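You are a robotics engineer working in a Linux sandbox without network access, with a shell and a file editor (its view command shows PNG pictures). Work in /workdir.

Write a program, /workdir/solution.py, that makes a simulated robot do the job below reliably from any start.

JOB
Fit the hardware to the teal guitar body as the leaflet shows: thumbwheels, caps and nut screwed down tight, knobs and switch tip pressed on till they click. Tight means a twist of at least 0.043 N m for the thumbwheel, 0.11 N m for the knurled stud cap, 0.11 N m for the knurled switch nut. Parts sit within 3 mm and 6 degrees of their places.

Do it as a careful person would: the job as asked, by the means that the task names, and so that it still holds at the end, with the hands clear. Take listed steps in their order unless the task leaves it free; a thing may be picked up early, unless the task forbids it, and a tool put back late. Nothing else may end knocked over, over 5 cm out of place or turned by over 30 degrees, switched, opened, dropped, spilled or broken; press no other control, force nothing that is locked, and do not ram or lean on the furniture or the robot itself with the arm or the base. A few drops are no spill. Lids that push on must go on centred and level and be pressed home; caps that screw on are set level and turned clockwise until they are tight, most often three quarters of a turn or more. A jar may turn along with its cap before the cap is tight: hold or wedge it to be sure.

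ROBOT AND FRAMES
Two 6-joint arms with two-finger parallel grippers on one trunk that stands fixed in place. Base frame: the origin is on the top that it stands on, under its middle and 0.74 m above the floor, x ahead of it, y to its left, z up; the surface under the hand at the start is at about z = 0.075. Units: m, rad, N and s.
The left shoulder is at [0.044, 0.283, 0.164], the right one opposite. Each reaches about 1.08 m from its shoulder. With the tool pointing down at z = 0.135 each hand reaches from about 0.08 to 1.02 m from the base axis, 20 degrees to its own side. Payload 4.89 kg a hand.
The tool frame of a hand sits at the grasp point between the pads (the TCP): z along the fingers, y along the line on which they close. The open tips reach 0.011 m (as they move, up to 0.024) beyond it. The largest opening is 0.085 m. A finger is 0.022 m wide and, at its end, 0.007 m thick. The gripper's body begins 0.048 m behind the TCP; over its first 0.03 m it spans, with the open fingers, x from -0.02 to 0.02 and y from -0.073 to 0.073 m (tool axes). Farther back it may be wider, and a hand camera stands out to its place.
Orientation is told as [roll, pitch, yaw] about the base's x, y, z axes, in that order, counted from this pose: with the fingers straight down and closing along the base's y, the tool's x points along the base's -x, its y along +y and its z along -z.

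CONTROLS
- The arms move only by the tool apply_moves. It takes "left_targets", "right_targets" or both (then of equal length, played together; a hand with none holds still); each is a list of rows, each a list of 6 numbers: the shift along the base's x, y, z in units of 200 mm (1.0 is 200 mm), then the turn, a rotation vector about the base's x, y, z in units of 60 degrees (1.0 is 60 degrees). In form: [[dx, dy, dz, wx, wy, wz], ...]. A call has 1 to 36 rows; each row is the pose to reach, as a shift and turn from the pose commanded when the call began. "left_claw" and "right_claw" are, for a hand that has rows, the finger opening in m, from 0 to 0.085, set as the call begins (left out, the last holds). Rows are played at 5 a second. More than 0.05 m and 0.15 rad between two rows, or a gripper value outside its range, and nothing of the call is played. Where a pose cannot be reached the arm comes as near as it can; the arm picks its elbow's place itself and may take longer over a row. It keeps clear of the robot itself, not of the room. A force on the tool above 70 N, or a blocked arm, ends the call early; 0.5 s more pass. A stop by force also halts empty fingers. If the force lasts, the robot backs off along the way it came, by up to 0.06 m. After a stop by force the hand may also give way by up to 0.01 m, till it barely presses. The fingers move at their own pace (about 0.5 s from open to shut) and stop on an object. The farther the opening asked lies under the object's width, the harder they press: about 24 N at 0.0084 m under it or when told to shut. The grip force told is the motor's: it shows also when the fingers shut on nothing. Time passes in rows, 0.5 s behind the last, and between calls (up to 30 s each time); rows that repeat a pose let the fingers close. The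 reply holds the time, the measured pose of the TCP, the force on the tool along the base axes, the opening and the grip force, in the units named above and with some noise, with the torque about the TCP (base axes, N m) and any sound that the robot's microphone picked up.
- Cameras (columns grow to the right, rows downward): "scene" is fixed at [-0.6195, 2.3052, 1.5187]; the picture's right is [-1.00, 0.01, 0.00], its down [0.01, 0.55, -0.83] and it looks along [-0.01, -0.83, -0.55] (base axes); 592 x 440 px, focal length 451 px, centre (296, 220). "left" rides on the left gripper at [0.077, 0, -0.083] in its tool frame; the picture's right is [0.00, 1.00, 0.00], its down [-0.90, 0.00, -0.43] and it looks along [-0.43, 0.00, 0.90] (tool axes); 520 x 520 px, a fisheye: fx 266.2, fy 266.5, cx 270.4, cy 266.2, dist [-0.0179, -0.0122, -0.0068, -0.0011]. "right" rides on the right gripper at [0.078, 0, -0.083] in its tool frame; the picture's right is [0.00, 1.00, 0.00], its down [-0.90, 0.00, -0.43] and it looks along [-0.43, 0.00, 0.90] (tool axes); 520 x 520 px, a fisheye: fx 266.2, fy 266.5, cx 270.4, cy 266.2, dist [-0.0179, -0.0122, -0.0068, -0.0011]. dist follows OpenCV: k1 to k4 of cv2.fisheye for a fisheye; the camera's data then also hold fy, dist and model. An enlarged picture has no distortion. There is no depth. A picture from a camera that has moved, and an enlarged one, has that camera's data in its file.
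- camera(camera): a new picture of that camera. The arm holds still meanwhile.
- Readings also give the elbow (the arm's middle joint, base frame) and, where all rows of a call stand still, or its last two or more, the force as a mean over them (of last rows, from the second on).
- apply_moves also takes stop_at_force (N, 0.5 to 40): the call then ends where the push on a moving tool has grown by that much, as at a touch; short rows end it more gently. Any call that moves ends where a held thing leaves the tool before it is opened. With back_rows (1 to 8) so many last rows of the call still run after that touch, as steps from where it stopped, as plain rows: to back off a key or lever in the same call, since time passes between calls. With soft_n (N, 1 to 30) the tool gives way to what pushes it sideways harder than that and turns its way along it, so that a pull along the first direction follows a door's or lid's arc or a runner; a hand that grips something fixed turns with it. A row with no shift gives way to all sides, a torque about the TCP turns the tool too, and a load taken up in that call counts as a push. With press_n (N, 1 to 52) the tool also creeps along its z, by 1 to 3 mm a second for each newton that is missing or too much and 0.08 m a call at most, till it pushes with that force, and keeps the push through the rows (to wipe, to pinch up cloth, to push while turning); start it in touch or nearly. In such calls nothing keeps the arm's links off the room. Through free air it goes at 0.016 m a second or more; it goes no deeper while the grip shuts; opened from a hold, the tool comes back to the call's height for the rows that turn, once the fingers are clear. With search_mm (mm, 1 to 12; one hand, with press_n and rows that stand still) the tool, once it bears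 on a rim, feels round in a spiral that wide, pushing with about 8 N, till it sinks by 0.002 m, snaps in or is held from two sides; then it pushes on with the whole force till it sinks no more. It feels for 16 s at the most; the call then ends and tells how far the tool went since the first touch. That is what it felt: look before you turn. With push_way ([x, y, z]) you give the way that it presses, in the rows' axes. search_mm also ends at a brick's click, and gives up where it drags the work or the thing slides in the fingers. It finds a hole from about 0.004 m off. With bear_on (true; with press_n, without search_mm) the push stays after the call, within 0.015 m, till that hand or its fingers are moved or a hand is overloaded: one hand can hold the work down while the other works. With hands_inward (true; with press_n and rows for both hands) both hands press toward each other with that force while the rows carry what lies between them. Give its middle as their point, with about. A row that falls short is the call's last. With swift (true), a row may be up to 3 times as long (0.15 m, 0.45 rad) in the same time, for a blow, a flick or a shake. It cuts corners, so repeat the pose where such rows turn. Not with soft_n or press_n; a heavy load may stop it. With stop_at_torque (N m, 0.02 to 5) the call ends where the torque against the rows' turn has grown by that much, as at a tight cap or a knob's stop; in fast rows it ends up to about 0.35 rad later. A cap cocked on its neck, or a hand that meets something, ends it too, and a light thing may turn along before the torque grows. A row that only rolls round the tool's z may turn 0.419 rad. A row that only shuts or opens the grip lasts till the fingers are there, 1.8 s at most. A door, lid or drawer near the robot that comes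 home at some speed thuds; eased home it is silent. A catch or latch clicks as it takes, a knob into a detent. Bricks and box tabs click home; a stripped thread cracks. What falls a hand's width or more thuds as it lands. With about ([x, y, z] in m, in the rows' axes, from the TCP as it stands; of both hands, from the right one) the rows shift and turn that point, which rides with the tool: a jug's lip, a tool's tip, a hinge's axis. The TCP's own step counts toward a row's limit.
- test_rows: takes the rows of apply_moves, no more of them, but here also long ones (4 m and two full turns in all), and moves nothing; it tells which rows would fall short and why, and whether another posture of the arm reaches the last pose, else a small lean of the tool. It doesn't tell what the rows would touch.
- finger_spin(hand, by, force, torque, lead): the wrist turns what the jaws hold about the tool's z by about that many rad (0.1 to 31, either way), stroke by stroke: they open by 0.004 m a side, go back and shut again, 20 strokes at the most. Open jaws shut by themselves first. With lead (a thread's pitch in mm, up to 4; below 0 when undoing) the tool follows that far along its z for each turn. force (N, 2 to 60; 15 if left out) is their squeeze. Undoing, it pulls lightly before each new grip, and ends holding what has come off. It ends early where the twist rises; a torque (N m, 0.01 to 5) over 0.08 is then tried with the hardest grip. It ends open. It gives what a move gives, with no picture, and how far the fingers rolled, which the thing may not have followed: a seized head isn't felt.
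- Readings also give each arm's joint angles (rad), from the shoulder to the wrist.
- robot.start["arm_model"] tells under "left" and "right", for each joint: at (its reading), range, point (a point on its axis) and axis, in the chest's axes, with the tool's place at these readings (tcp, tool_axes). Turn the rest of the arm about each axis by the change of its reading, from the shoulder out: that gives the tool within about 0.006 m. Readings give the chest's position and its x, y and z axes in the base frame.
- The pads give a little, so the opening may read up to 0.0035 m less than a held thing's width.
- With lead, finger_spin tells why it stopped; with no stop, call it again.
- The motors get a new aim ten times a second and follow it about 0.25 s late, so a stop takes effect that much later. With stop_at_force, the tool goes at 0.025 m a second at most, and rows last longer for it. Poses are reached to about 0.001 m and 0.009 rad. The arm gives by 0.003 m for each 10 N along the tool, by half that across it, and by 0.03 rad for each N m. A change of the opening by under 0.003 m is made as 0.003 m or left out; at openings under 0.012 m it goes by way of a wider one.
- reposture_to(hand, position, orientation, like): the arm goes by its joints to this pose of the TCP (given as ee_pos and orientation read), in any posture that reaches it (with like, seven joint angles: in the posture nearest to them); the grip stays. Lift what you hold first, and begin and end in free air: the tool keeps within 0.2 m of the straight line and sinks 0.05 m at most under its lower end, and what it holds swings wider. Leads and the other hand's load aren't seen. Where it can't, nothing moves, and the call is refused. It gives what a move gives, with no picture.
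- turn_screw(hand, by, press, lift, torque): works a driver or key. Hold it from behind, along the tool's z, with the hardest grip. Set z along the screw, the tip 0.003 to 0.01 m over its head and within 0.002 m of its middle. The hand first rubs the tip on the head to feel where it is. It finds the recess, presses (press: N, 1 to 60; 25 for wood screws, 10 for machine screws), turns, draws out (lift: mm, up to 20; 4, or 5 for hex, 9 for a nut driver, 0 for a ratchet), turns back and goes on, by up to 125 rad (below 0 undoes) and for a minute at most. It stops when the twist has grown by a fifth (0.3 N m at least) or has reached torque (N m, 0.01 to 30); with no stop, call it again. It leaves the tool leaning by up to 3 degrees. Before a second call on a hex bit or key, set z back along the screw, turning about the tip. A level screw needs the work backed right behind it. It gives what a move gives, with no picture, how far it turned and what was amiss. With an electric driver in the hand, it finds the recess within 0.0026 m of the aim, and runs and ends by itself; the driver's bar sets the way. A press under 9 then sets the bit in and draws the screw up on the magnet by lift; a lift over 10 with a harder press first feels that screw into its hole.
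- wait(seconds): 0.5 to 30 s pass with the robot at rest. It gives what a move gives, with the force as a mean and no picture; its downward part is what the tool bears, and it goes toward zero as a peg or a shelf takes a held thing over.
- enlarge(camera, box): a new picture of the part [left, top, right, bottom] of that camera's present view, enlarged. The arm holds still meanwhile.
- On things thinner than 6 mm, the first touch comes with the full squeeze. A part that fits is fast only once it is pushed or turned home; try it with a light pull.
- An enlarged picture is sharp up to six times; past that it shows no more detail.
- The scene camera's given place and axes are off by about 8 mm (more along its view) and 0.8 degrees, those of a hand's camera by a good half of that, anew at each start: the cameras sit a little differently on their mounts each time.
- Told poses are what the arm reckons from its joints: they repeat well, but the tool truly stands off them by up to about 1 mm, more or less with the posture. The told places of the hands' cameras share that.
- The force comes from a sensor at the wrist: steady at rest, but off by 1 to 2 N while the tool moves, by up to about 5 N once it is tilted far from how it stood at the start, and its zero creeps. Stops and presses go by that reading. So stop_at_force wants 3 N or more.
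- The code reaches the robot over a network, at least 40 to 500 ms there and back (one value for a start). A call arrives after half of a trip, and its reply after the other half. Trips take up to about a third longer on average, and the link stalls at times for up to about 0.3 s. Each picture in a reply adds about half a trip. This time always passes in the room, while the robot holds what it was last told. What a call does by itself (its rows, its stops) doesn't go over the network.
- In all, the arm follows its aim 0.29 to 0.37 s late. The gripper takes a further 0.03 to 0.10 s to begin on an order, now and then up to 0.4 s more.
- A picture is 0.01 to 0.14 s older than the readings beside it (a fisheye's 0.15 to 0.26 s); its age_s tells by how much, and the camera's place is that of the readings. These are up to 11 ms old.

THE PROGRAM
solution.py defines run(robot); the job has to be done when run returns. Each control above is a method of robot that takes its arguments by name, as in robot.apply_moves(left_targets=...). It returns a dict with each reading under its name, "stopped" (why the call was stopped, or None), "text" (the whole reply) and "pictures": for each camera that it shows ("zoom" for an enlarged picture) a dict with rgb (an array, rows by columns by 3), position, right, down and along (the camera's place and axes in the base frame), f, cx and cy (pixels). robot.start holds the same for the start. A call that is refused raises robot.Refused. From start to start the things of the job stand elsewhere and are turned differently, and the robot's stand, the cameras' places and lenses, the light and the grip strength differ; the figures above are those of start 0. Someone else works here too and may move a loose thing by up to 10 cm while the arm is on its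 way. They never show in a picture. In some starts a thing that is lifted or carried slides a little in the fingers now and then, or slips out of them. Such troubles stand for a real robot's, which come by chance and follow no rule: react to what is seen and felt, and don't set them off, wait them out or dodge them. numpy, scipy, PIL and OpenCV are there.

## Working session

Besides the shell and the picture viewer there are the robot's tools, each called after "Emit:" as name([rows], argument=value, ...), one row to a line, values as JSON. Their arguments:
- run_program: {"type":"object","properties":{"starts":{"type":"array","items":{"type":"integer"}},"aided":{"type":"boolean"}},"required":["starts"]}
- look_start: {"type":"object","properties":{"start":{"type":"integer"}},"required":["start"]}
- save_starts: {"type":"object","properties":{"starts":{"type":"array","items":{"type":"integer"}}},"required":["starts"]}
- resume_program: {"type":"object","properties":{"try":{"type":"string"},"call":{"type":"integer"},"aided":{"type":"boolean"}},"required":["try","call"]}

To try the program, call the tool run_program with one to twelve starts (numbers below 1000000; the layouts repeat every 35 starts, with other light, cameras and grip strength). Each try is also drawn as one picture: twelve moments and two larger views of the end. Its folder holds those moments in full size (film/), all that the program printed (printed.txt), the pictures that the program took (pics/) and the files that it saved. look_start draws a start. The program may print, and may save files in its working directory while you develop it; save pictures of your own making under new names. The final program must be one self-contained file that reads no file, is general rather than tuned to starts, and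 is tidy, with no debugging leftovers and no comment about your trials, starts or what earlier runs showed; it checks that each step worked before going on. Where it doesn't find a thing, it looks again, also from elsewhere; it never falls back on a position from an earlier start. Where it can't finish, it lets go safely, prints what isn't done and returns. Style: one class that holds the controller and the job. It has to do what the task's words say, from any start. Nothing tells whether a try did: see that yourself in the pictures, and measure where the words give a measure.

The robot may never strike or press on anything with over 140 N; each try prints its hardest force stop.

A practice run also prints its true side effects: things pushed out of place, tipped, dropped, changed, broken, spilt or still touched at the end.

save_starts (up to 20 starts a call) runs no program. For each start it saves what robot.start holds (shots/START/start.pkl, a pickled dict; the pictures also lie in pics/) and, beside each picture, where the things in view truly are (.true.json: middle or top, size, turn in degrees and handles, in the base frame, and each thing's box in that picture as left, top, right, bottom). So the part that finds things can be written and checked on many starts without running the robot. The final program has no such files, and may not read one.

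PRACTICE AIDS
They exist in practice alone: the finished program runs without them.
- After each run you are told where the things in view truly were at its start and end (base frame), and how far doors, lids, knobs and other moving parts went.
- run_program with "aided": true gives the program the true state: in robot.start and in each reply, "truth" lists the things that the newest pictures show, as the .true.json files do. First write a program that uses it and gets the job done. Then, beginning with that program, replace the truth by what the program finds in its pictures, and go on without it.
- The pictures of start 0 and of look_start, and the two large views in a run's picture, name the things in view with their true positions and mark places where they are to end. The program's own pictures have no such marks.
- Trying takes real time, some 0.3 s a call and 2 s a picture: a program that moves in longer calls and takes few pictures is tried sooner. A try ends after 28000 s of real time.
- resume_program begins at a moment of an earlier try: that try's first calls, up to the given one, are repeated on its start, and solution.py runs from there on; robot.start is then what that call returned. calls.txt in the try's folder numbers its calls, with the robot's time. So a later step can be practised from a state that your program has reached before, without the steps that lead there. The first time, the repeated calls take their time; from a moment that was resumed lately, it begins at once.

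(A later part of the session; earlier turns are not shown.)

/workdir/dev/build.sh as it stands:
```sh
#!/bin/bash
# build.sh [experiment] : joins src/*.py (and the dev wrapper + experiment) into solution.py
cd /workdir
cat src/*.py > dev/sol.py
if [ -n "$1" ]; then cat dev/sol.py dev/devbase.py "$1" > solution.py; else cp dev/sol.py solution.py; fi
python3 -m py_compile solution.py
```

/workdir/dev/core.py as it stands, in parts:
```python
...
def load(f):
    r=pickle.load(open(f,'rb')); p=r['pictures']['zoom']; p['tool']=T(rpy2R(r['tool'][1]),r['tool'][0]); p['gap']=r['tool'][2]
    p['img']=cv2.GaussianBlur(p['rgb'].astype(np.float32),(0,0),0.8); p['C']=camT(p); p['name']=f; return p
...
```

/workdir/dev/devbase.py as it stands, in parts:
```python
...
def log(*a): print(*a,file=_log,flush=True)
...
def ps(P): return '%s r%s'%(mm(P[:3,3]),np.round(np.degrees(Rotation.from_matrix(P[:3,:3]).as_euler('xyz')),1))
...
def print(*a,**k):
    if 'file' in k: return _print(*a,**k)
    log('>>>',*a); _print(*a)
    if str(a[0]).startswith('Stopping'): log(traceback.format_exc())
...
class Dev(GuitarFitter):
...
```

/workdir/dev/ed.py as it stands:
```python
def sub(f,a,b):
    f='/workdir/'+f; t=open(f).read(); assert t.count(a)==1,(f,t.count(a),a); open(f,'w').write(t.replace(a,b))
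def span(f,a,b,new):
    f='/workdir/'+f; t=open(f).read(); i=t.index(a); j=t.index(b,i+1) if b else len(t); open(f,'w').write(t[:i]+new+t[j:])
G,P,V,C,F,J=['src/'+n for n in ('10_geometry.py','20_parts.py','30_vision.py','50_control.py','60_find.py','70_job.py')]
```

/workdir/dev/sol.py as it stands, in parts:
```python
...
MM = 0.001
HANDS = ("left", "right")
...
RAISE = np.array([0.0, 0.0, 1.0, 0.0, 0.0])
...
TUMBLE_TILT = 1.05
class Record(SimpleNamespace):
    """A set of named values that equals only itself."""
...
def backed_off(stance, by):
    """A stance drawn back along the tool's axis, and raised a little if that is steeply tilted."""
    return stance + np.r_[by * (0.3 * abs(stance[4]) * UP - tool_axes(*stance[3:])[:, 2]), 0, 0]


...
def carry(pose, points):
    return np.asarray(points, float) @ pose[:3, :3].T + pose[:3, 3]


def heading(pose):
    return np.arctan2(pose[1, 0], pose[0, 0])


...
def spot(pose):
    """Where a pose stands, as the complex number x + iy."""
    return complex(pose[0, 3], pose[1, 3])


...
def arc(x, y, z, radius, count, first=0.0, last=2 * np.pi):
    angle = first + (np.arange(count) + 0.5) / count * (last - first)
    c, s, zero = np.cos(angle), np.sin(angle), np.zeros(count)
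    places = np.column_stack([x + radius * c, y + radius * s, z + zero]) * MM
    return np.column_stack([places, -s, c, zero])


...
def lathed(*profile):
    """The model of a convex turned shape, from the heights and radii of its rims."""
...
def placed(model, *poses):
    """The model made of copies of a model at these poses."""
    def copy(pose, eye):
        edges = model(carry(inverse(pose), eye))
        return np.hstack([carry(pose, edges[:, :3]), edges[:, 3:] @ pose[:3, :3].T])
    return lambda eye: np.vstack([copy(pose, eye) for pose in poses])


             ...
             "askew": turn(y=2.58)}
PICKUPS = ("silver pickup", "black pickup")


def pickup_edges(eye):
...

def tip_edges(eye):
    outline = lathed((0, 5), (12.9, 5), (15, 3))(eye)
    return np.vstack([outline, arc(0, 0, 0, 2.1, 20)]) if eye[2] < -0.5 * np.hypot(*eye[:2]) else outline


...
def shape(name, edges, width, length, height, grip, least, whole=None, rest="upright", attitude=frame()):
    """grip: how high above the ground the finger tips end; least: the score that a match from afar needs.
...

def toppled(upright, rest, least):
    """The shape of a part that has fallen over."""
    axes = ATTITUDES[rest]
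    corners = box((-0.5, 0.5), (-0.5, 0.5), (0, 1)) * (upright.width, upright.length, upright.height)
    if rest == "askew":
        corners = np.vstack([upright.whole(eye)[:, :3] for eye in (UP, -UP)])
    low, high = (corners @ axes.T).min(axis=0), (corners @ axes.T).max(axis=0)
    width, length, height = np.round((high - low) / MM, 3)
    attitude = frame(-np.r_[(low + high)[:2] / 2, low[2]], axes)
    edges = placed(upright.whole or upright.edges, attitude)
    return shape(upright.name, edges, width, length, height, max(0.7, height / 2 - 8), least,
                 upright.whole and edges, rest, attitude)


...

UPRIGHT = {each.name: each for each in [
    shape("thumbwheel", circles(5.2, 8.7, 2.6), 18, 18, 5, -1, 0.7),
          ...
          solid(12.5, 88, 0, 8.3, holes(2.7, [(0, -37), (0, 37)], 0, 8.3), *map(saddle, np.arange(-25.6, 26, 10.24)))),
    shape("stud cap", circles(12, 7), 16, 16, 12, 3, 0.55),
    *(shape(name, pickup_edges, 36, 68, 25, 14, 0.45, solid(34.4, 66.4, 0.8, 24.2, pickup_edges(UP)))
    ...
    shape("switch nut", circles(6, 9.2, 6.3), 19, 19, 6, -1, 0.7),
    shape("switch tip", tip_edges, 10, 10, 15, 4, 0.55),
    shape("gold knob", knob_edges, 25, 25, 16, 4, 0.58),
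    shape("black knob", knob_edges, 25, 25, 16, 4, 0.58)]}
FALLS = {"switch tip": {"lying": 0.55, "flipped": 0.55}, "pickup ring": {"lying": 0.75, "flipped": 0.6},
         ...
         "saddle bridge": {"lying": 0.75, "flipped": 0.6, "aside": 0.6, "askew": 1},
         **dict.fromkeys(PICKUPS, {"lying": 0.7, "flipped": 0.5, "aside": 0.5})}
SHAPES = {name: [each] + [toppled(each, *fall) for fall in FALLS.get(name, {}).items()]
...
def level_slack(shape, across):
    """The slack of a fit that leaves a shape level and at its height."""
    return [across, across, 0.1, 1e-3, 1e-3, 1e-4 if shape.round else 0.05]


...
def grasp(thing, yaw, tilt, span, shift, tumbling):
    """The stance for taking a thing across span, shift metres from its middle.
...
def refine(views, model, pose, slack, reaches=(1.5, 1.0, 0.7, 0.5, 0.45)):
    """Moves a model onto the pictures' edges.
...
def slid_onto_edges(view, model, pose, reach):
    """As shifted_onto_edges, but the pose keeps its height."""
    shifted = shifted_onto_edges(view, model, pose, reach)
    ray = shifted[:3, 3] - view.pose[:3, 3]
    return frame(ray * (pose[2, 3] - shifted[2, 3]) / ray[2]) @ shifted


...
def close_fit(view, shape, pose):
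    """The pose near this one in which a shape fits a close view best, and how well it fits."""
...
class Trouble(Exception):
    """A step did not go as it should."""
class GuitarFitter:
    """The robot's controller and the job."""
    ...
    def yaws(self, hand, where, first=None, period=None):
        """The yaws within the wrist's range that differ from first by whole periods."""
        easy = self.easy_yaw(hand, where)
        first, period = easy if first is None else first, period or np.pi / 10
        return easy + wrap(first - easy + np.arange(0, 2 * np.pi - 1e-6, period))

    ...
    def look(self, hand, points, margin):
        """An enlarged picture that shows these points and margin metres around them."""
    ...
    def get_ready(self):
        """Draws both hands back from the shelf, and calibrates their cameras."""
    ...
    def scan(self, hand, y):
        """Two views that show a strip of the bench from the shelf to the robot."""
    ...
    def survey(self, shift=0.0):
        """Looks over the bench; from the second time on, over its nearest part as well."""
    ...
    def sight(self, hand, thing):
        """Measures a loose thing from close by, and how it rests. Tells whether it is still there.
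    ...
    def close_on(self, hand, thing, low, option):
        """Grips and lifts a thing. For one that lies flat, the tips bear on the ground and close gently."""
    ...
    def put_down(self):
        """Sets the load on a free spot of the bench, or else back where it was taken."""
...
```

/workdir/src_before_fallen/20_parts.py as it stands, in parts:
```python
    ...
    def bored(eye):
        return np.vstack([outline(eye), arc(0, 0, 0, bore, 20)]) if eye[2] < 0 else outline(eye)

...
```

View /workdir/pics/m.png

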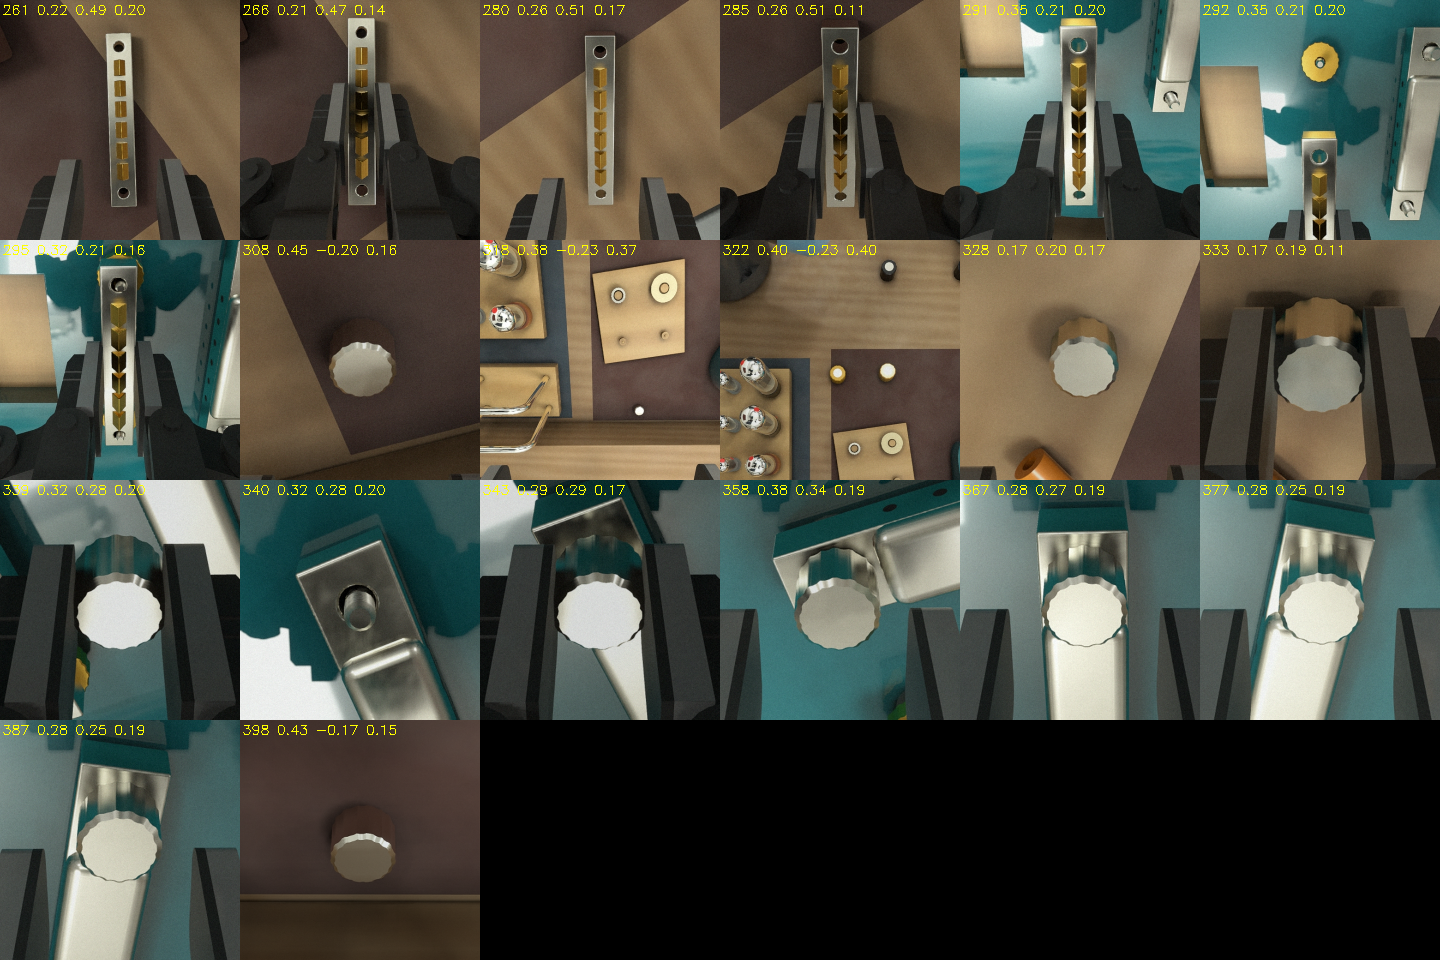

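```bash
cd /workdir/dev && cp -r ../src ../src_C && python3 - <<'E'
from ed import *
sub(P,'''def tip_edges(eye):
    outline = lathed((0, 5), (12.9, 5), (15, 3))(eye)
    return np.vstack([outline, arc(0, 0, 0, 2.1, 20)]) if eye[2] < -0.5 * np.hypot(*eye[:2]) else outline
''','''def bored(profile, bore, inlay=0, glance=0.25):
    """The model of a turned part from all sides: its outline, the bore in its foot and the inlay in its top.

    These two show where their face is seen more steeply than at a glance.
    """
    outline, top = lathed(*profile), profile[-1][0]

    def model(eye):
        least = glance * np.hypot(*eye[:2])
        faces = [(0, bore, -eye[2]), (top, inlay, eye[2] - top * MM)]
        return np.vstack([outline(eye)] + [arc(0, 0, z, radius, int(16 + 2 * radius))
                                           for z, radius, steepness in faces if radius and steepness > least])
    return model
''')
sub(P,'''def toppled(upright, rest, least):''','''def toppled(upright, rest, least):''')
sub(P,'''    edges = placed(upright.whole or upright.edges, attitude)
''','''    edges = placed(upright.whole or TURNED[upright.name], attitude)
''')
sub(P,'''UPRIGHT = {each.name''','''TURNED = {"switch tip": bored([(0, 5), (12.9, 5), (15, 3)], 2.1, glance=0.5),
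          "stud cap": bored([(0, 7.7), (11.2, 7.7), (12, 7)], 3),
          **dict.fromkeys(KNOBS, bored([(0, 12.2), (15.5, 12.2)], 3.1, 7))}
UPRIGHT = {each.name''')
sub(P,'''shape("switch tip", tip_edges,''','''shape("switch tip", TURNED["switch tip"],''')
sub(P,'''    shape("gold knob", knob_edges, 25, 25, 16, 4, 0.58),
    shape("black knob", knob_edges, 25, 25, 16, 4, 0.58)]}''','''    *(shape(name, knob_edges, 25, 25, 16, 4, 0.58) for name in KNOBS)]}''')
sub(P,'''PICKUPS = ("silver pickup", "black pickup")
''','''PICKUPS = ("silver pickup", "black pickup")
KNOBS = ("gold knob", "black knob")
''')
sub(P,'''         **dict.fromkeys(PICKUPS, {"lying": 0.7, "flipped": 0.5, "aside": 0.5})}''','''         **dict.fromkeys(PICKUPS, {"lying": 0.7, "flipped": 0.5, "aside": 0.5}),
         **dict.fromkeys(("stud cap", *KNOBS), {"lying": 0.55, "flipped": 0.6})}''')
E
cat > e_top.py <<'E'
class Late(Exception): pass
_go=Dev.go
def go(self,*a,**k):
    if self.state['time']>self.cap: raise Late()
    return _go(self,*a,**k)
Dev.go=go; Dev.cap=400
def steep(self,hand,thing,back,tilt=TUMBLE_TILT):
    s=thing.shape
    ys=self.yaws(hand,spot(thing.pose),None,None) if s.round else self.yaws(hand,spot(thing.pose),heading(thing.pose)+np.pi/2+np.pi*back,2*np.pi)
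    o=[]
    for y in ys:
        low=grasp(thing,y,tilt,s.width,0,tilt==TUMBLE_TILT)
        o.append(Record(stances=[backed_off(low,0.06),low+RAISE*0.016,low],gap=s.width+0.012,cost=0,span=s.width,shift=0,lift=0,tumbling=True))
    return o
def shot(g,hand,thing,what):
    g.tag='data %s %s %s'%(thing.shape.name,thing.shape.rest,what); v=g.look(hand,carry(thing.pose,thing.shape.hull),0.012)
    pickle.dump((thing.shape.name,thing.shape.rest,thing.pose),open('t%03d.pkl'%Dev.count,'wb'))
    p,q=close_fit(v,thing.shape,thing.pose); log('SHOT v%d'%Dev.count,g.tag,ps(thing.pose),'fit',ps(p),'q%.2f'%Q[-1][1])
def topple(g,thing,back):
    for hand in sorted(HANDS,key=lambda h:abs(spot(thing.pose)-g.base[h])):
        o=g.go(hand,steep(g,hand,thing,back),but=thing)
        if o: break
    else: raise Trouble('no steep')
    if thing.shape.rest=='upright': g.sight(hand,thing)
    else: shot(g,hand,thing,'take')
    yaw,tilt=o.stances[-1][3:]
    g.close_on(hand,thing,grasp(thing,yaw,tilt,o.span,0,True),o); g.put_down(); t=g.loose[-1]; log('PUT',t.shape.name,t.shape.rest,ps(t.pose))
    shot(g,hand,t,'after')
    for tilt,back in ((0,0),(0,1),(TUMBLE_TILT,0))[:1 if t.shape.round else 3]:
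        if g.go(hand,steep(g,hand,t,back,tilt),but=t): shot(g,hand,t,'tilt%.1f back%d'%(tilt,back))
    for dy in (-0.09,0.05):
        n=Dev.count; g.scan(hand,t.pose[1,3]+dy)
        for k in range(n+1,Dev.count+1): pickle.dump((t.shape.name,t.shape.rest,t.pose),open('t%03d.pkl'%k,'wb'))
    return t
def settings(self,where,level,cost):
    for o in GuitarFitter.settings(self,where,level,cost):
        if o.thing.shape.rest=='lying' and self.flip:
            y,=self.yaws(self.load.hand,where,heading(o.thing.pose)-np.pi/2,2*np.pi); s=grasp(o.thing,y,TUMBLE_TILT,0.02,0,True); o.stances=o.stances[:4]+[backed_off(s,0.06),s]
        else: o.stances=o.stances[:3]
        yield o
Dev.settings=settings; Dev.flip=True
def run(robot):
    g=Dev(robot); g.get_ready(); g.survey(); g.able=HANDS; g.cap=g.state['time']+330
    names=['stud cap','black knob','gold knob']; k=int(abs(g.body[0,3])*1e5)%3; names=names[k:]+names[:k]
    try:
        for name in names:
            try:
                t=min([t for t in g.loose if t.shape.name==name],key=lambda t:abs(spot(t.pose)-0.33))
                t=topple(g,t,0); t=topple(g,t,1)
            except Trouble as e:
                log('TROUBLE',e); g.load=None
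    except Exception: log(traceback.format_exc())
    pickle.dump(dict(body=g.body,shelf=g.shelf,kit=g.kit,board=g.board,base=g.base),open('world.pkl','wb'))
E
cd .. && dev/build.sh dev/e_top.py
```

```text
(no output)
```

Emit:
run_program(starts=[29,30,3,27], aided=true)

```text
start 29: the program ran to its end; ended at 408 s after 265 calls; force stops 0; side effects: none; picture: runs/042_start29/film.png
truly, at the start (base frame, m): black pickup middle [0.507, 0.492, 0.013], turned -43.0 degrees; pickup ring middle [0.451, 0.317, 0.004], turned -98.0 degrees; silver pickup middle [0.55, 0.374, 0.013], turned 22.0 degrees; pickup ring middle [0.346, 0.411, 0.004], turned -173.0 degrees; saddle bridge middle [0.25, 0.305, 0.007], turned -104.0 degrees; tailpiece middle [0.217, 0.134, 0.008], turned 151.0 degrees; round switch plate middle [0.415, -0.221, 0.018], turned -104.0 degrees; thumbwheel middle [0.474, -0.236, 0.02], turned -104.0 degrees; knurled stud cap middle [0.264, -0.123, 0.006], turned 99.0 degrees; thumbwheel middle [0.459, -0.294, 0.02], turned -104.0 degrees; knurled stud cap middle [0.243, -0.208, 0.006], turned -73.0 degrees; knurled switch nut middle [0.4, -0.279, 0.02], turned -104.0 degrees; switch tip middle [0.561, -0.256, 0.005], turned 92.0 degrees; gold control knob middle [0.162, -0.197, 0.008], turned -5.0 degrees; gold control knob middle [0.58, -0.335, 0.008], turned 157.0 degrees; black control knob middle [0.169, 0.05, 0.008], turned 142.0 degrees
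truly, at the end (base frame, m): black pickup middle [0.507, 0.492, 0.013], turned -43.0 degrees; pickup ring middle [0.451, 0.317, 0.004], turned -98.0 degrees; silver pickup middle [0.55, 0.374, 0.013], turned 22.0 degrees; pickup ring middle [0.346, 0.411, 0.004], turned -173.0 degrees; saddle bridge middle [0.25, 0.305, 0.007], turned -104.0 degrees; tailpiece middle [0.217, 0.134, 0.008], turned 151.0 degrees; round switch plate middle [0.415, -0.221, 0.018], turned -104.0 degrees; thumbwheel middle [0.474, -0.236, 0.02], turned -104.0 degrees; knurled stud cap middle [0.306, -0.228, 0.008], turned -117.0 degrees; thumbwheel middle [0.459, -0.294, 0.02], turned -104.0 degrees; knurled stud cap middle [0.243, -0.208, 0.006], turned -73.0 degrees; knurled switch nut middle [0.4, -0.279, 0.02], turned -104.0 degrees; switch tip middle [0.561, -0.256, 0.005], turned 92.0 degrees; gold control knob middle [0.33, -0.178, 0.008], turned -162.0 degrees; gold control knob middle [0.58, -0.335, 0.008], turned 157.0 degrees; black control knob middle [0.455, 0.397, 0.008], turned 40.0 degrees

start 30: the program ran to its end; ended at 390 s after 237 calls; force stops 0; side effects: none; picture: runs/042_start30/film.png
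truly, at the start (base frame, m): black pickup middle [0.492, 0.439, 0.013], turned 147.0 degrees; pickup ring middle [0.38, 0.436, 0.004], turned -90.0 degrees; silver pickup middle [0.281, 0.406, 0.013], turned -103.0 degrees; pickup ring middle [0.47, 0.563, 0.004], turned -180.0 degrees; saddle bridge middle [0.227, 0.491, 0.007], turned 145.0 degrees; tailpiece middle [0.104, 0.186, 0.008], turned -46.0 degrees; round switch plate middle [0.373, -0.149, 0.018], turned -82.0 degrees; thumbwheel middle [0.432, -0.14, 0.02], turned -82.0 degrees; knurled stud cap middle [0.542, -0.231, 0.006], turned -60.0 degrees; thumbwheel middle [0.44, -0.2, 0.02], turned -82.0 degrees; knurled stud cap middle [0.196, 0.123, 0.006], turned -14.0 degrees; knurled switch nut middle [0.381, -0.208, 0.02], turned -82.0 degrees; switch tip middle [0.199, 0.086, 0.005], turned -32.0 degrees; gold control knob middle [0.257, -0.154, 0.008], turned 59.0 degrees; gold control knob middle [0.26, -0.234, 0.008], turned 30.0 degrees; black control knob middle [0.089, -0.029, 0.008], turned -172.0 degrees
truly, at the end (base frame, m): black pickup middle [0.492, 0.439, 0.013], turned 147.0 degrees; pickup ring middle [0.38, 0.436, 0.004], turned -90.0 degrees; silver pickup middle [0.281, 0.406, 0.013], turned -103.0 degrees; pickup ring middle [0.47, 0.563, 0.004], turned -180.0 degrees; saddle bridge middle [0.227, 0.491, 0.007], turned 145.0 degrees; tailpiece middle [0.104, 0.186, 0.008], turned -46.0 degrees; round switch plate middle [0.373, -0.149, 0.018], turned -82.0 degrees; thumbwheel middle [0.432, -0.14, 0.02], turned -82.0 degrees; knurled stud cap middle [0.542, -0.231, 0.006], turned -60.0 degrees; thumbwheel middle [0.44, -0.2, 0.02], turned -82.0 degrees; knurled stud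 cap middle [0.196, 0.123, 0.006], turned -14.0 degrees; knurled switch nut middle [0.381, -0.208, 0.02], turned -82.0 degrees; switch tip middle [0.199, 0.086, 0.005], turned -32.0 degrees; gold control knob middle [0.28, -0.153, 0.008], turned 81.0 degrees; gold control knob middle [0.26, -0.234, 0.008], turned 30.0 degrees; black control knob middle [0.09, -0.151, 0.008], turned -99.0 degrees

start 3: the program ran to its end; ended at 425 s after 219 calls; force stops 0; side effects: none; picture: runs/042_start3/film.png
truly, at the start (base frame, m): black pickup middle [0.448, 0.465, 0.013], turned 72.0 degrees; pickup ring middle [0.211, 0.307, 0.004], turned -157.0 degrees; silver pickup middle [0.591, 0.331, 0.013], turned 172.0 degrees; pickup ring middle [0.462, 0.343, 0.004], turned -120.0 degrees; saddle bridge middle [0.2, 0.467, 0.007], turned 144.0 degrees; tailpiece middle [0.329, 0.345, 0.008], turned 101.0 degrees; round switch plate middle [0.466, -0.282, 0.018], turned -74.0 degrees; thumbwheel middle [0.524, -0.265, 0.02], turned -74.0 degrees; knurled stud cap middle [0.337, -0.303, 0.006], turned 91.0 degrees; thumbwheel middle [0.541, -0.323, 0.02], turned -74.0 degrees; knurled stud cap middle [0.363, -0.194, 0.006], turned -171.0 degrees; knurled switch nut middle [0.483, -0.34, 0.02], turned -74.0 degrees; switch tip middle [0.219, -0.169, 0.005], turned -86.0 degrees; gold control knob middle [0.32, -0.209, 0.008], turned 172.0 degrees; gold control knob middle [0.388, -0.318, 0.008], turned 140.0 degrees; black control knob middle [0.379, -0.267, 0.008], turned -153.0 degrees
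truly, at the end (base frame, m): black pickup middle [0.448, 0.465, 0.013], turned 72.0 degrees; pickup ring middle [0.211, 0.307, 0.004], turned -157.0 degrees; silver pickup middle [0.591, 0.331, 0.013], turned 172.0 degrees; pickup ring middle [0.462, 0.343, 0.004], turned -120.0 degrees; saddle bridge middle [0.2, 0.467, 0.007], turned 144.0 degrees; tailpiece middle [0.329, 0.345, 0.008], turned 101.0 degrees; round switch plate middle [0.466, -0.282, 0.018], turned -74.0 degrees; thumbwheel middle [0.524, -0.265, 0.02], turned -74.0 degrees; knurled stud cap middle [0.337, -0.303, 0.006], turned 91.0 degrees; thumbwheel middle [0.541, -0.323, 0.02], turned -74.0 degrees; knurled stud cap middle [0.363, -0.194, 0.006], turned -171.0 degrees; knurled switch nut middle [0.483, -0.34, 0.02], turned -74.0 degrees; switch tip middle [0.219, -0.169, 0.005], turned -86.0 degrees; gold control knob middle [0.28, -0.23, 0.008], turned -46.0 degrees; gold control knob middle [0.388, -0.318, 0.008], turned 140.0 degrees; black control knob middle [0.379, -0.267, 0.008], turned -153.0 degrees

start 27: the program ran to its end; ended at 397 s after 247 calls; force stops 0; side effects: none; picture: runs/042_start27/film.png
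truly, at the start (base frame, m): black pickup middle [0.556, 0.593, 0.013], turned 1.0 degrees; pickup ring middle [0.32, 0.491, 0.004], turned -147.0 degrees; silver pickup middle [0.416, 0.619, 0.013], turned 118.0 degrees; pickup ring middle [0.188, 0.39, 0.004], turned -22.0 degrees; saddle bridge middle [0.529, 0.5, 0.007], turned -91.0 degrees; tailpiece middle [0.212, 0.604, 0.008], turned -84.0 degrees; round switch plate middle [0.484, -0.072, 0.018], turned -95.0 degrees; thumbwheel middle [0.543, -0.077, 0.02], turned -95.0 degrees; knurled stud cap middle [0.199, -0.084, 0.006], turned 18.0 degrees; thumbwheel middle [0.538, -0.137, 0.02], turned -95.0 degrees; knurled switch nut middle [0.478, -0.131, 0.02], turned -95.0 degrees; switch tip middle [0.163, -0.009, 0.005], turned 58.0 degrees; gold control knob middle [0.338, -0.077, 0.008], turned -3.0 degrees; gold control knob middle [0.389, -0.145, 0.008], turned 124.0 degrees; black control knob middle [0.348, -0.222, 0.008], turned -47.0 degrees; black control knob middle [0.411, -0.088, 0.008], turned 43.0 degrees
truly, at the end (base frame, m): black pickup middle [0.556, 0.593, 0.013], turned 1.0 degrees; pickup ring middle [0.32, 0.491, 0.004], turned -147.0 degrees; silver pickup middle [0.416, 0.619, 0.013], turned 118.0 degrees; pickup ring middle [0.188, 0.39, 0.004], turned -22.0 degrees; saddle bridge middle [0.529, 0.5, 0.007], turned -91.0 degrees; tailpiece middle [0.212, 0.604, 0.008], turned -84.0 degrees; round switch plate middle [0.484, -0.072, 0.018], turned -95.0 degrees; thumbwheel middle [0.543, -0.077, 0.02], turned -95.0 degrees; knurled stud cap middle [0.232, -0.079, 0.008], turned -88.0 degrees; thumbwheel middle [0.538, -0.137, 0.02], turned -95.0 degrees; knurled switch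 nut middle [0.478, -0.131, 0.02], turned -95.0 degrees; switch tip middle [0.163, -0.009, 0.005], turned 58.0 degrees; gold control knob middle [0.329, -0.053, 0.008], turned 136.0 degrees; gold control knob middle [0.389, -0.145, 0.008], turned 124.0 degrees; black control knob middle [0.348, -0.222, 0.008], turned -47.0 degrees; black control knob middle [0.305, -0.154, 0.008], turned -88.0 degrees
```

```bash
cd /workdir && cp dev/final_C.py solution.py; for s in 29 30 3 27; do echo == $s; grep -E "SHOT|PUT|TROUBLE|LOST|Error" runs/042_start$s/log.txt | cut -c1-170; done; cat > dev/md.py <<'E'
import cv2,glob,pickle,numpy as np,sys
ims=[];S=180
for run in sys.argv[1:]:
  for f in sorted(glob.glob(f'/workdir/runs/{run}/t*.pkl')):
    d=pickle.load(open(f.replace('/t0','/v0').replace('/t1','/v1'),'rb'))
    if not d['tag'].startswith('data'): continue
    im=cv2.resize(d['image'][...,::-1],(S,S)); cv2.putText(im,run[-2:]+' '+f[-7:-4]+' '+d['tag'].split(' ',3)[3],(2,12),0,.36,(0,255,255),1); ims.append(im)
W=9
while len(ims)%W: ims.append(np.zeros_like(ims[0]))
cv2.imwrite('/workdir/pics/m.png',np.vstack([np.hstack(ims[i:i+W]) for i in range(0,len(ims),W)]))
E
python3 dev/md.py 042_start29 042_start30 042_start3 042_start27
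```

```text
== 29
PUT black knob lying [330.  321.2   0. ] r[  0.    0.  144.6]
SHOT v19 data black knob lying after [330.  321.2   0. ] r[  0.    0.  144.6] fit [332.6 319.3   0. ] r[  0.   -0.  143.6] q0.79
SHOT v20 data black knob lying tilt0.0 back0 [330.  321.2   0. ] r[  0.    0.  144.6] fit [332.8 319.5   0. ] r[ -0.    0.  144.6] q0.98
SHOT v21 data black knob lying tilt0.0 back1 [330.  321.2   0. ] r[  0.    0.  144.6] fit [332.8 320.3  -0. ] r[ -0.   -0.  -34.7] q0.70
SHOT v26 data black knob lying take [330.  321.2   0. ] r[  0.    0.  144.6] fit [333.  320.1  -0. ] r[ -0.    0.  144.8] q0.91
PUT black knob flipped [455.  396.2   0. ] r[  0.    0.  114.6]
SHOT v28 data black knob flipped after [455.  396.2   0. ] r[  0.    0.  114.6] fit [455.5 396.8   0. ] r[ -0.   -0.  114.6] q0.94
SHOT v29 data black knob flipped tilt0.0 back0 [455.  396.2   0. ] r[  0.    0.  114.6] fit [455.7 396.7   0. ] r[ -0.   -0.  114.6] q0.88
PUT gold knob lying [ 330.  -228.8    0. ] r[ 0.   0.  62.8]
SHOT v36 data gold knob lying after [ 330.  -228.8    0. ] r[ 0.   0.  62.8] fit [ 328.7 -229.     0. ] r[ 0.   0.  63.2] q0.87
SHOT v37 data gold knob lying tilt0.0 back0 [ 330.  -228.8    0. ] r[ 0.   0.  62.8] fit [ 329.1 -228.7    0. ] r[-0.   0.  62.2] q0.88
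SHOT v38 data gold knob lying tilt0.0 back1 [ 330.  -228.8    0. ] r[ 0.   0.  62.8] fit [ 329.3 -228.8    0. ] r[  -0.     0.  -117.7] q0.63
SHOT v39 data gold knob lying tilt1.1 back0 [ 330.  -228.8    0. ] r[ 0.   0.  62.8] fit [ 329.3 -229.2    0. ] r[  -0.    -0.  -117.5] q0.68
SHOT v44 data gold knob lying take [ 330.  -228.8    0. ] r[ 0.   0.  62.8] fit [ 329.6 -228.6    0. ] r[-0.  0. 62.] q0.85
PUT gold knob flipped [ 330.  -178.8    0. ] r[ 0.   0.  62.7]
SHOT v46 data gold knob flipped after [ 330.  -178.8    0. ] r[ 0.   0.  62.7] fit [ 329.9 -178.3    0. ] r[-0.  -0.  62.7] q0.94
SHOT v47 data gold knob flipped tilt0.0 back0 [ 330.  -178.8    0. ] r[ 0.   0.  62.7] fit [ 329.6 -177.9    0. ] r[-0.  -0.  62.7] q0.97
PUT stud cap lying [ 305.  -228.8    0. ] r[   0.     0.  -116.1]
SHOT v54 data stud cap lying after [ 305.  -228.8    0. ] r[   0.     0.  -116.1] fit [ 305.7 -227.6    0. ] r[  -0.    -0.  -115.6] q0.78
== 30
PUT black knob lying [255.  -79.1   0. ] r[ 0.  0. 60.]
SHOT v19 data black knob lying after [255.  -79.1   0. ] r[ 0.  0. 60.] fit [255.7 -80.4   0. ] r[ 0.  -0.  59.3] q0.73
SHOT v20 data black knob lying tilt0.0 back0 [255.  -79.1   0. ] r[ 0.  0. 60.] fit [255.  -79.8   0. ] r[-0.  0. 60.] q0.99
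SHOT v21 data black knob lying tilt0.0 back1 [255.  -79.1   0. ] r[ 0.  0. 60.] fit [255.4 -80.1   0. ] r[ 0.  -0.  59.2] q0.62
SHOT v26 data black knob lying take [255.  -79.1   0. ] r[ 0.  0. 60.] fit [254.9 -79.9   0. ] r[-0.  -0.  60.1] q0.97
PUT black knob flipped [330.  -79.1   0. ] r[ 0.   0.  89.9]
SHOT v28 data black knob flipped after [330.  -79.1   0. ] r[ 0.   0.  89.9] fit [330.6 -78.5   0. ] r[-0.  -0.  89.9] q0.87
SHOT v29 data black knob flipped tilt0.0 back0 [330.  -79.1   0. ] r[ 0.   0.  89.9] fit [330.2 -78.5   0. ] r[-0.  -0.  89.9] q0.96
PUT gold knob lying [ 255.  -104.1    0. ] r[ 0.   0.  95.5]
SHOT v36 data gold knob lying after [ 255.  -104.1    0. ] r[ 0.   0.  95.5] fit [ 255.5 -104.8    0. ] r[ 0.   0.  95.9] q0.80
SHOT v37 data gold knob lying tilt0.0 back0 [ 255.  -104.1    0. ] r[ 0.   0.  95.5] fit [ 254.9 -104.9    0. ] r[-0.   0.  95.1] q0.84
SHOT v38 data gold knob lying tilt0.0 back1 [ 255.  -104.1    0. ] r[ 0.   0.  95.5] fit [ 255.  -104.7    0. ] r[ 0.   0.  94.1] q0.64
SHOT v43 data gold knob lying take [ 255.  -104.1    0. ] r[ 0.   0.  95.5] fit [ 255.4 -105.     0. ] r[-0.   0.  95.3] q0.90
PUT gold knob flipped [ 280.  -154.1    0. ] r[ 0.   0.  65.4]
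SHOT v45 data gold knob flipped after [ 280.  -154.1    0. ] r[ 0.   0.  65.4] fit [ 280.4 -153.6    0. ] r[-0.   0.  65.4] q0.90
SHOT v46 data gold knob flipped tilt0.0 back0 [ 280.  -154.1    0. ] r[ 0.   0.  65.4] fit [ 280.3 -153.2    0. ] r[-0.  -0.  65.4] q0.87
TROUBLE no steep
== 3
PUT black knob lying [ 280. -154.    0.] r[ 0.   0.  58.2]
SHOT v19 data black knob lying after [ 280. -154.    0.] r[ 0.   0.  58.2] fit [ 278.8 -154.6    0. ] r[ 0.   0.  58.3] q0.83
SHOT v20 data black knob lying tilt0.0 back0 [ 280. -154.    0.] r[ 0.   0.  58.2] fit [ 278.8 -154.8    0. ] r[-0.   0.  58.2] q0.95
SHOT v21 data black knob lying tilt0.0 back1 [ 280. -154.    0.] r[ 0.   0.  58.2] fit [ 279.4 -155.3    0. ] r[  -0.     0.  -123.1] q0.70
SHOT v26 data black knob lying take [ 280. -154.    0.] r[ 0.   0.  58.2] fit [ 279.5 -155.    -0. ] r[-0.  -0.  58.2] q0.97
PUT black knob flipped [255. -79.   0.] r[  0.    0.  118.1]
SHOT v28 data black knob flipped after [255. -79.   0.] r[  0.    0.  118.1] fit [255.5 -79.1   0. ] r[ -0.   -0.  118.1] q0.85
SHOT v29 data black knob flipped tilt0.0 back0 [255. -79.   0.] r[  0.    0.  118.1] fit [255.3 -79.2   0. ] r[ -0.    0.  118.1] q0.92
PUT gold knob lying [ 305. -154.    0.] r[ 0.   0.  57.7]
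SHOT v36 data gold knob lying after [ 305. -154.    0.] r[ 0.   0.  57.7] fit [ 308.9 -150.1    0.1] r[ 0.   0.  58.7] q0.82
SHOT v37 data gold knob lying tilt0.0 back0 [ 305. -154.    0.] r[ 0.   0.  57.7] fit [ 308.5 -149.9    0. ] r[-0.  0. 58.] q0.91
SHOT v38 data gold knob lying tilt0.0 back1 [ 305. -154.    0.] r[ 0.   0.  57.7] fit [ 308.7 -149.8    0. ] r[ 0.   0.  59.7] q0.64
SHOT v43 data gold knob lying take [ 305. -154.    0.] r[ 0.   0.  57.7] fit [ 309.1 -150.     0. ] r[-0.   0.  57.9] q0.90
PUT gold knob flipped [ 280. -229.    0.] r[ 0.   0.  57.6]
SHOT v45 data gold knob flipped after [ 280. -229.    0.] r[ 0.   0.  57.6] fit [ 280.3 -229.8    0. ] r[-0.   0.  57.6] q0.92
SHOT v46 data gold knob flipped tilt0.0 back0 [ 280. -229.    0.] r[ 0.   0.  57.6] fit [ 279.9 -229.7    0. ] r[-0.  -0.  57.6] q0.91
== 27
    LOST since (0.211-0.077j) c77 t112 [210.6 -78.2  78.1] [0.002, -0.52, -0.03] F [0.3, -0.2, 0.1] Tz 0.05 gap 0.0 g25 | stopped in row 4 (right hand): the held thing le
TROUBLE the stud cap slipped out of the fingers
PUT black knob lying [ 280. -104.    0.] r[ 0.   0.  93.6]
SHOT v23 data black knob lying after [ 280. -104.    0.] r[ 0.   0.  93.6] fit [ 282.1 -112.7    0. ] r[ -0.    0.  -87.1] q0.72
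SHOT v24 data black knob lying tilt0.0 back0 [ 280. -104.    0.] r[ 0.   0.  93.6] fit [ 280.7 -112.6    0. ] r[-0.  -0.  93.8] q0.96
SHOT v25 data black knob lying tilt0.0 back1 [ 280. -104.    0.] r[ 0.   0.  93.6] fit [ 282.3 -101.1    0. ] r[  0.    0.  175.5] q0.37
SHOT v30 data black knob lying take [ 280. -104.    0.] r[ 0.   0.  93.6] fit [ 281.3 -112.4    0. ] r[-0. -0. 94.] q0.99
PUT black knob flipped [ 305. -154.    0.] r[ 0.   0.  93.6]
SHOT v32 data black knob flipped after [ 305. -154.    0.] r[ 0.   0.  93.6] fit [ 304.8 -153.4    0.1] r[-0.  -0.  93.6] q0.98
SHOT v33 data black knob flipped tilt0.0 back0 [ 305. -154.    0.] r[ 0.   0.  93.6] fit [ 305.  -153.7    0. ] r[-0.  -0.  93.6] q0.91
PUT gold knob lying [280. -29.   0.] r[ 0.   0.  60.6]
SHOT v40 data gold knob lying after [280. -29.   0.] r[ 0.   0.  60.6] fit [281.6 -27.1   0. ] r[ 0.   0.  61.1] q0.80
SHOT v41 data gold knob lying tilt0.0 back0 [280. -29.   0.] r[ 0.   0.  60.6] fit [281.2 -27.    0. ] r[-0.  -0.  60.9] q0.97
SHOT v42 data gold knob lying tilt0.0 back1 [280. -29.   0.] r[ 0.   0.  60.6] fit [281.4 -27.1   0. ] r[ 0.   0.  58.6] q0.66
SHOT v47 data gold knob lying take [280. -29.   0.] r[ 0.   0.  60.6] fit [281.4 -27.6   0. ] r[-0.  -0.  60.4] q0.94
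PUT gold knob flipped [330. -54.   0.] r[ 0.   0.  90.7]
SHOT v49 data gold knob flipped after [330. -54.   0.] r[ 0.   0.  90.7] fit [328.9 -53.4   0. ] r[-0.   0.  90.7] q0.89
```

View /workdir/pics/m.png

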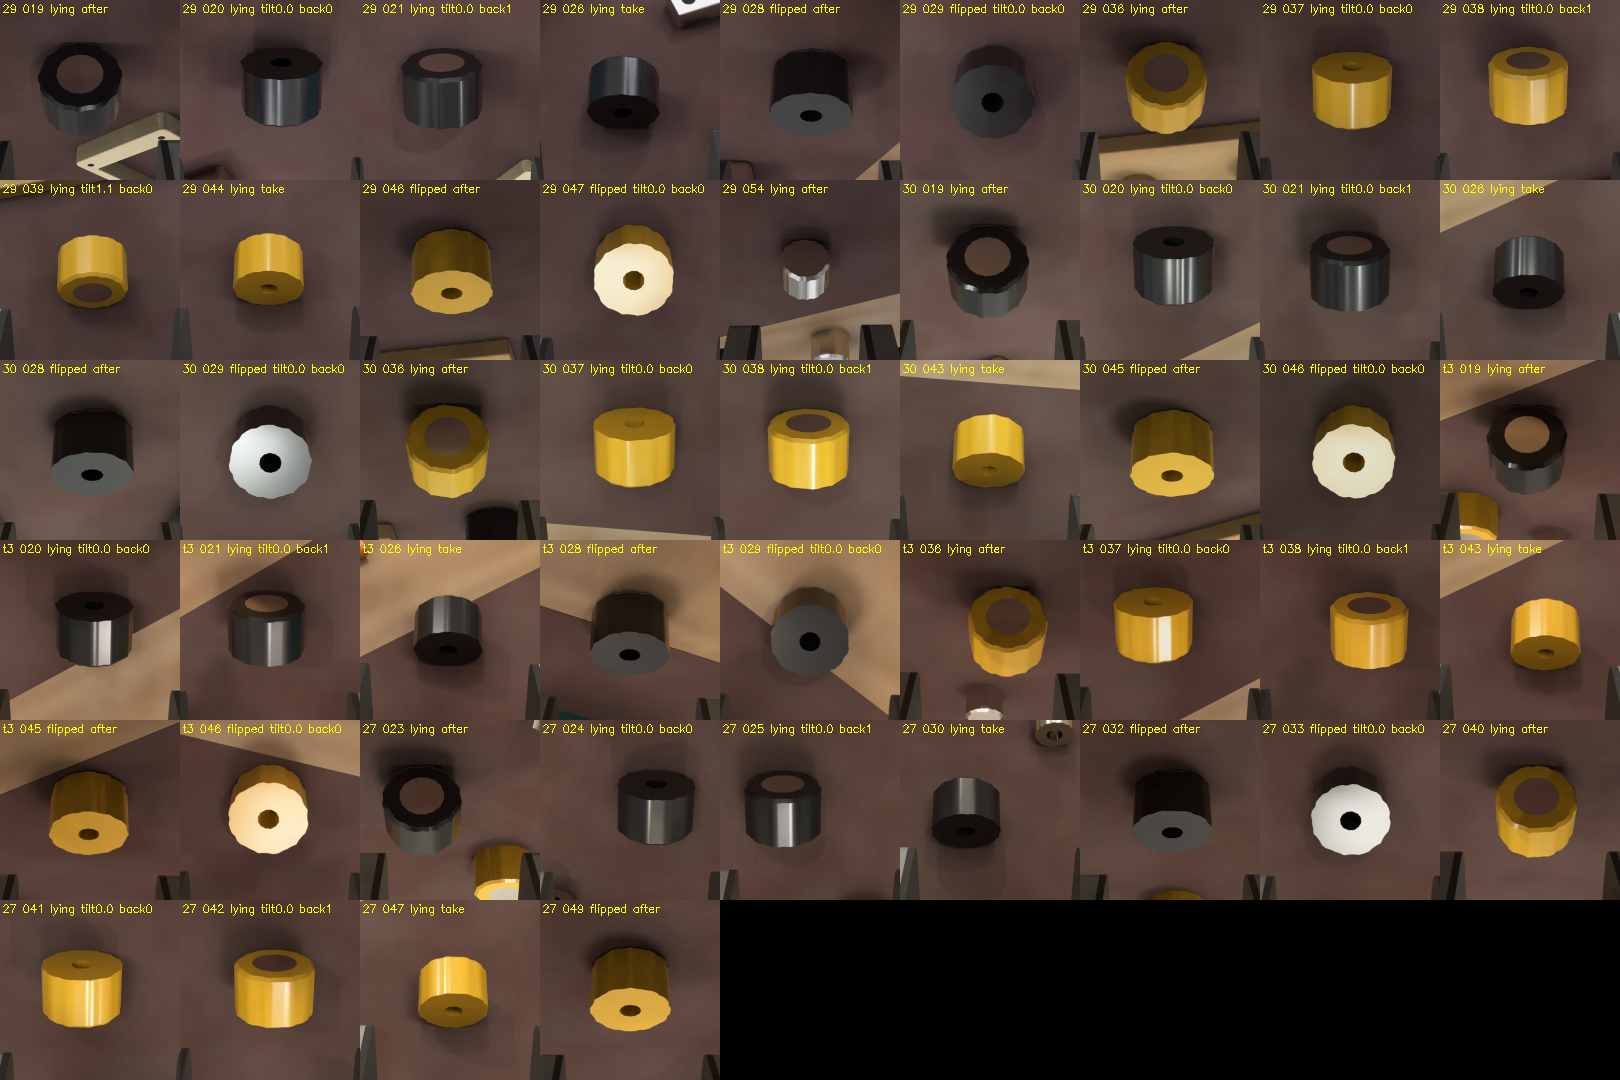

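```bash
cd /workdir/dev && nproc && cat > k1.py <<'E'
import sys,glob,pickle,numpy as np
sys.path.insert(0,'/workdir/dev')
import sol; from sol import *
def loadv(f):
    d=pickle.load(open(f,'rb')); im=d['image'].astype(np.float32)
    d['image']=im; d['clear']=np.unpackbits(d['clear'])[:im.shape[0]*im.shape[1]].reshape(im.shape[:2]).astype(bool); return Record(**d)
def data(pat='042*'):
    out=[]
    for f in sorted(glob.glob(f'/workdir/runs/{pat}/t[0-9]*.pkl')):
        v=loadv(f[:-8]+'v'+f[-7:]); n,r,p=pickle.load(open(f,'rb')); v.id=f[-11:-9]+'/'+f[-7:-4]; v.run=f[:-9]; out.append((v,n,r,p))
    return out
if __name__=='__main__':
    D=[d for d in data() if d[0].tag.startswith('data') and 'knob' in d[1] and d[2]=='lying' and not d[0].id.startswith('27/02')]
    from multiprocessing import Pool
    def ev(a):
        prof,bore,inl=a; TURNED['gold knob']=bored(prof,bore,inl); s=toppled(UPRIGHT['gold knob'],'lying',.5); q=[]
        for v,n,r,p in D:
            p=slid_onto_edges(v,s.edges,p,7*MM); q.append((('back1' in v.tag or 'after' in v.tag or '1.1' in v.tag),refine([v],s.edges,p,level_slack(s,2),(1.5,1,.7,.7))[1]))
        q=np.array(q); return a,q[q[:,0]==1,1].mean().round(3),q[q[:,0]==0,1].mean().round(3)
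    A=[([(0,R),(h1,R),(h2,r2)],3.1,i) for R in (12.1,) for h1 in (14,14.6,15.2) for h2 in (15.6,16.1) for r2 in (10.6,11.2) for i in (7,)]+[([(0,12.1),(h,12.1)],3.1,i) for h in (15,16) for i in (6.6,7)]
    with Pool(4) as P:
        for r in P.map(ev,A): print(r)
E
time python3 k1.py
```

```text
2
(([(0, 12.1), (14, 12.1), (15.6, 10.6)], 3.1, 7), np.float64(0.618), np.float64(0.611))
(([(0, 12.1), (14, 12.1), (15.6, 11.2)], 3.1, 7), np.float64(0.771), np.float64(0.665))
(([(0, 12.1), (14, 12.1), (16.1, 10.6)], 3.1, 7), np.float64(0.615), np.float64(0.653))
(([(0, 12.1), (14, 12.1), (16.1, 11.2)], 3.1, 7), np.float64(0.775), np.float64(0.724))
(([(0, 12.1), (14.6, 12.1), (15.6, 10.6)], 3.1, 7), np.float64(0.643), np.float64(0.709))
(([(0, 12.1), (14.6, 12.1), (15.6, 11.2)], 3.1, 7), np.float64(0.787), np.float64(0.705))
(([(0, 12.1), (14.6, 12.1), (16.1, 10.6)], 3.1, 7), np.float64(0.683), np.float64(0.705))
(([(0, 12.1), (14.6, 12.1), (16.1, 11.2)], 3.1, 7), np.float64(0.847), np.float64(0.749))
(([(0, 12.1), (15.2, 12.1), (15.6, 10.6)], 3.1, 7), np.float64(0.619), np.float64(0.837))
(([(0, 12.1), (15.2, 12.1), (15.6, 11.2)], 3.1, 7), np.float64(0.727), np.float64(0.837))
(([(0, 12.1), (15.2, 12.1), (16.1, 10.6)], 3.1, 7), np.float64(0.692), np.float64(0.844))
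(([(0, 12.1), (15.2, 12.1), (16.1, 11.2)], 3.1, 7), np.float64(0.853), np.float64(0.891))
(([(0, 12.1), (15, 12.1)], 3.1, 6.6), np.float64(0.675), np.float64(0.813))
(([(0, 12.1), (15, 12.1)], 3.1, 7), np.float64(0.657), np.float64(0.813))
(([(0, 12.1), (16, 12.1)], 3.1, 6.6), np.float64(0.724), np.float64(0.784))
(([(0, 12.1), (16, 12.1)], 3.1, 7), np.float64(0.745), np.float64(0.784))
real	0m7.930s
user	0m14.016s
sys	0m1.107s
```

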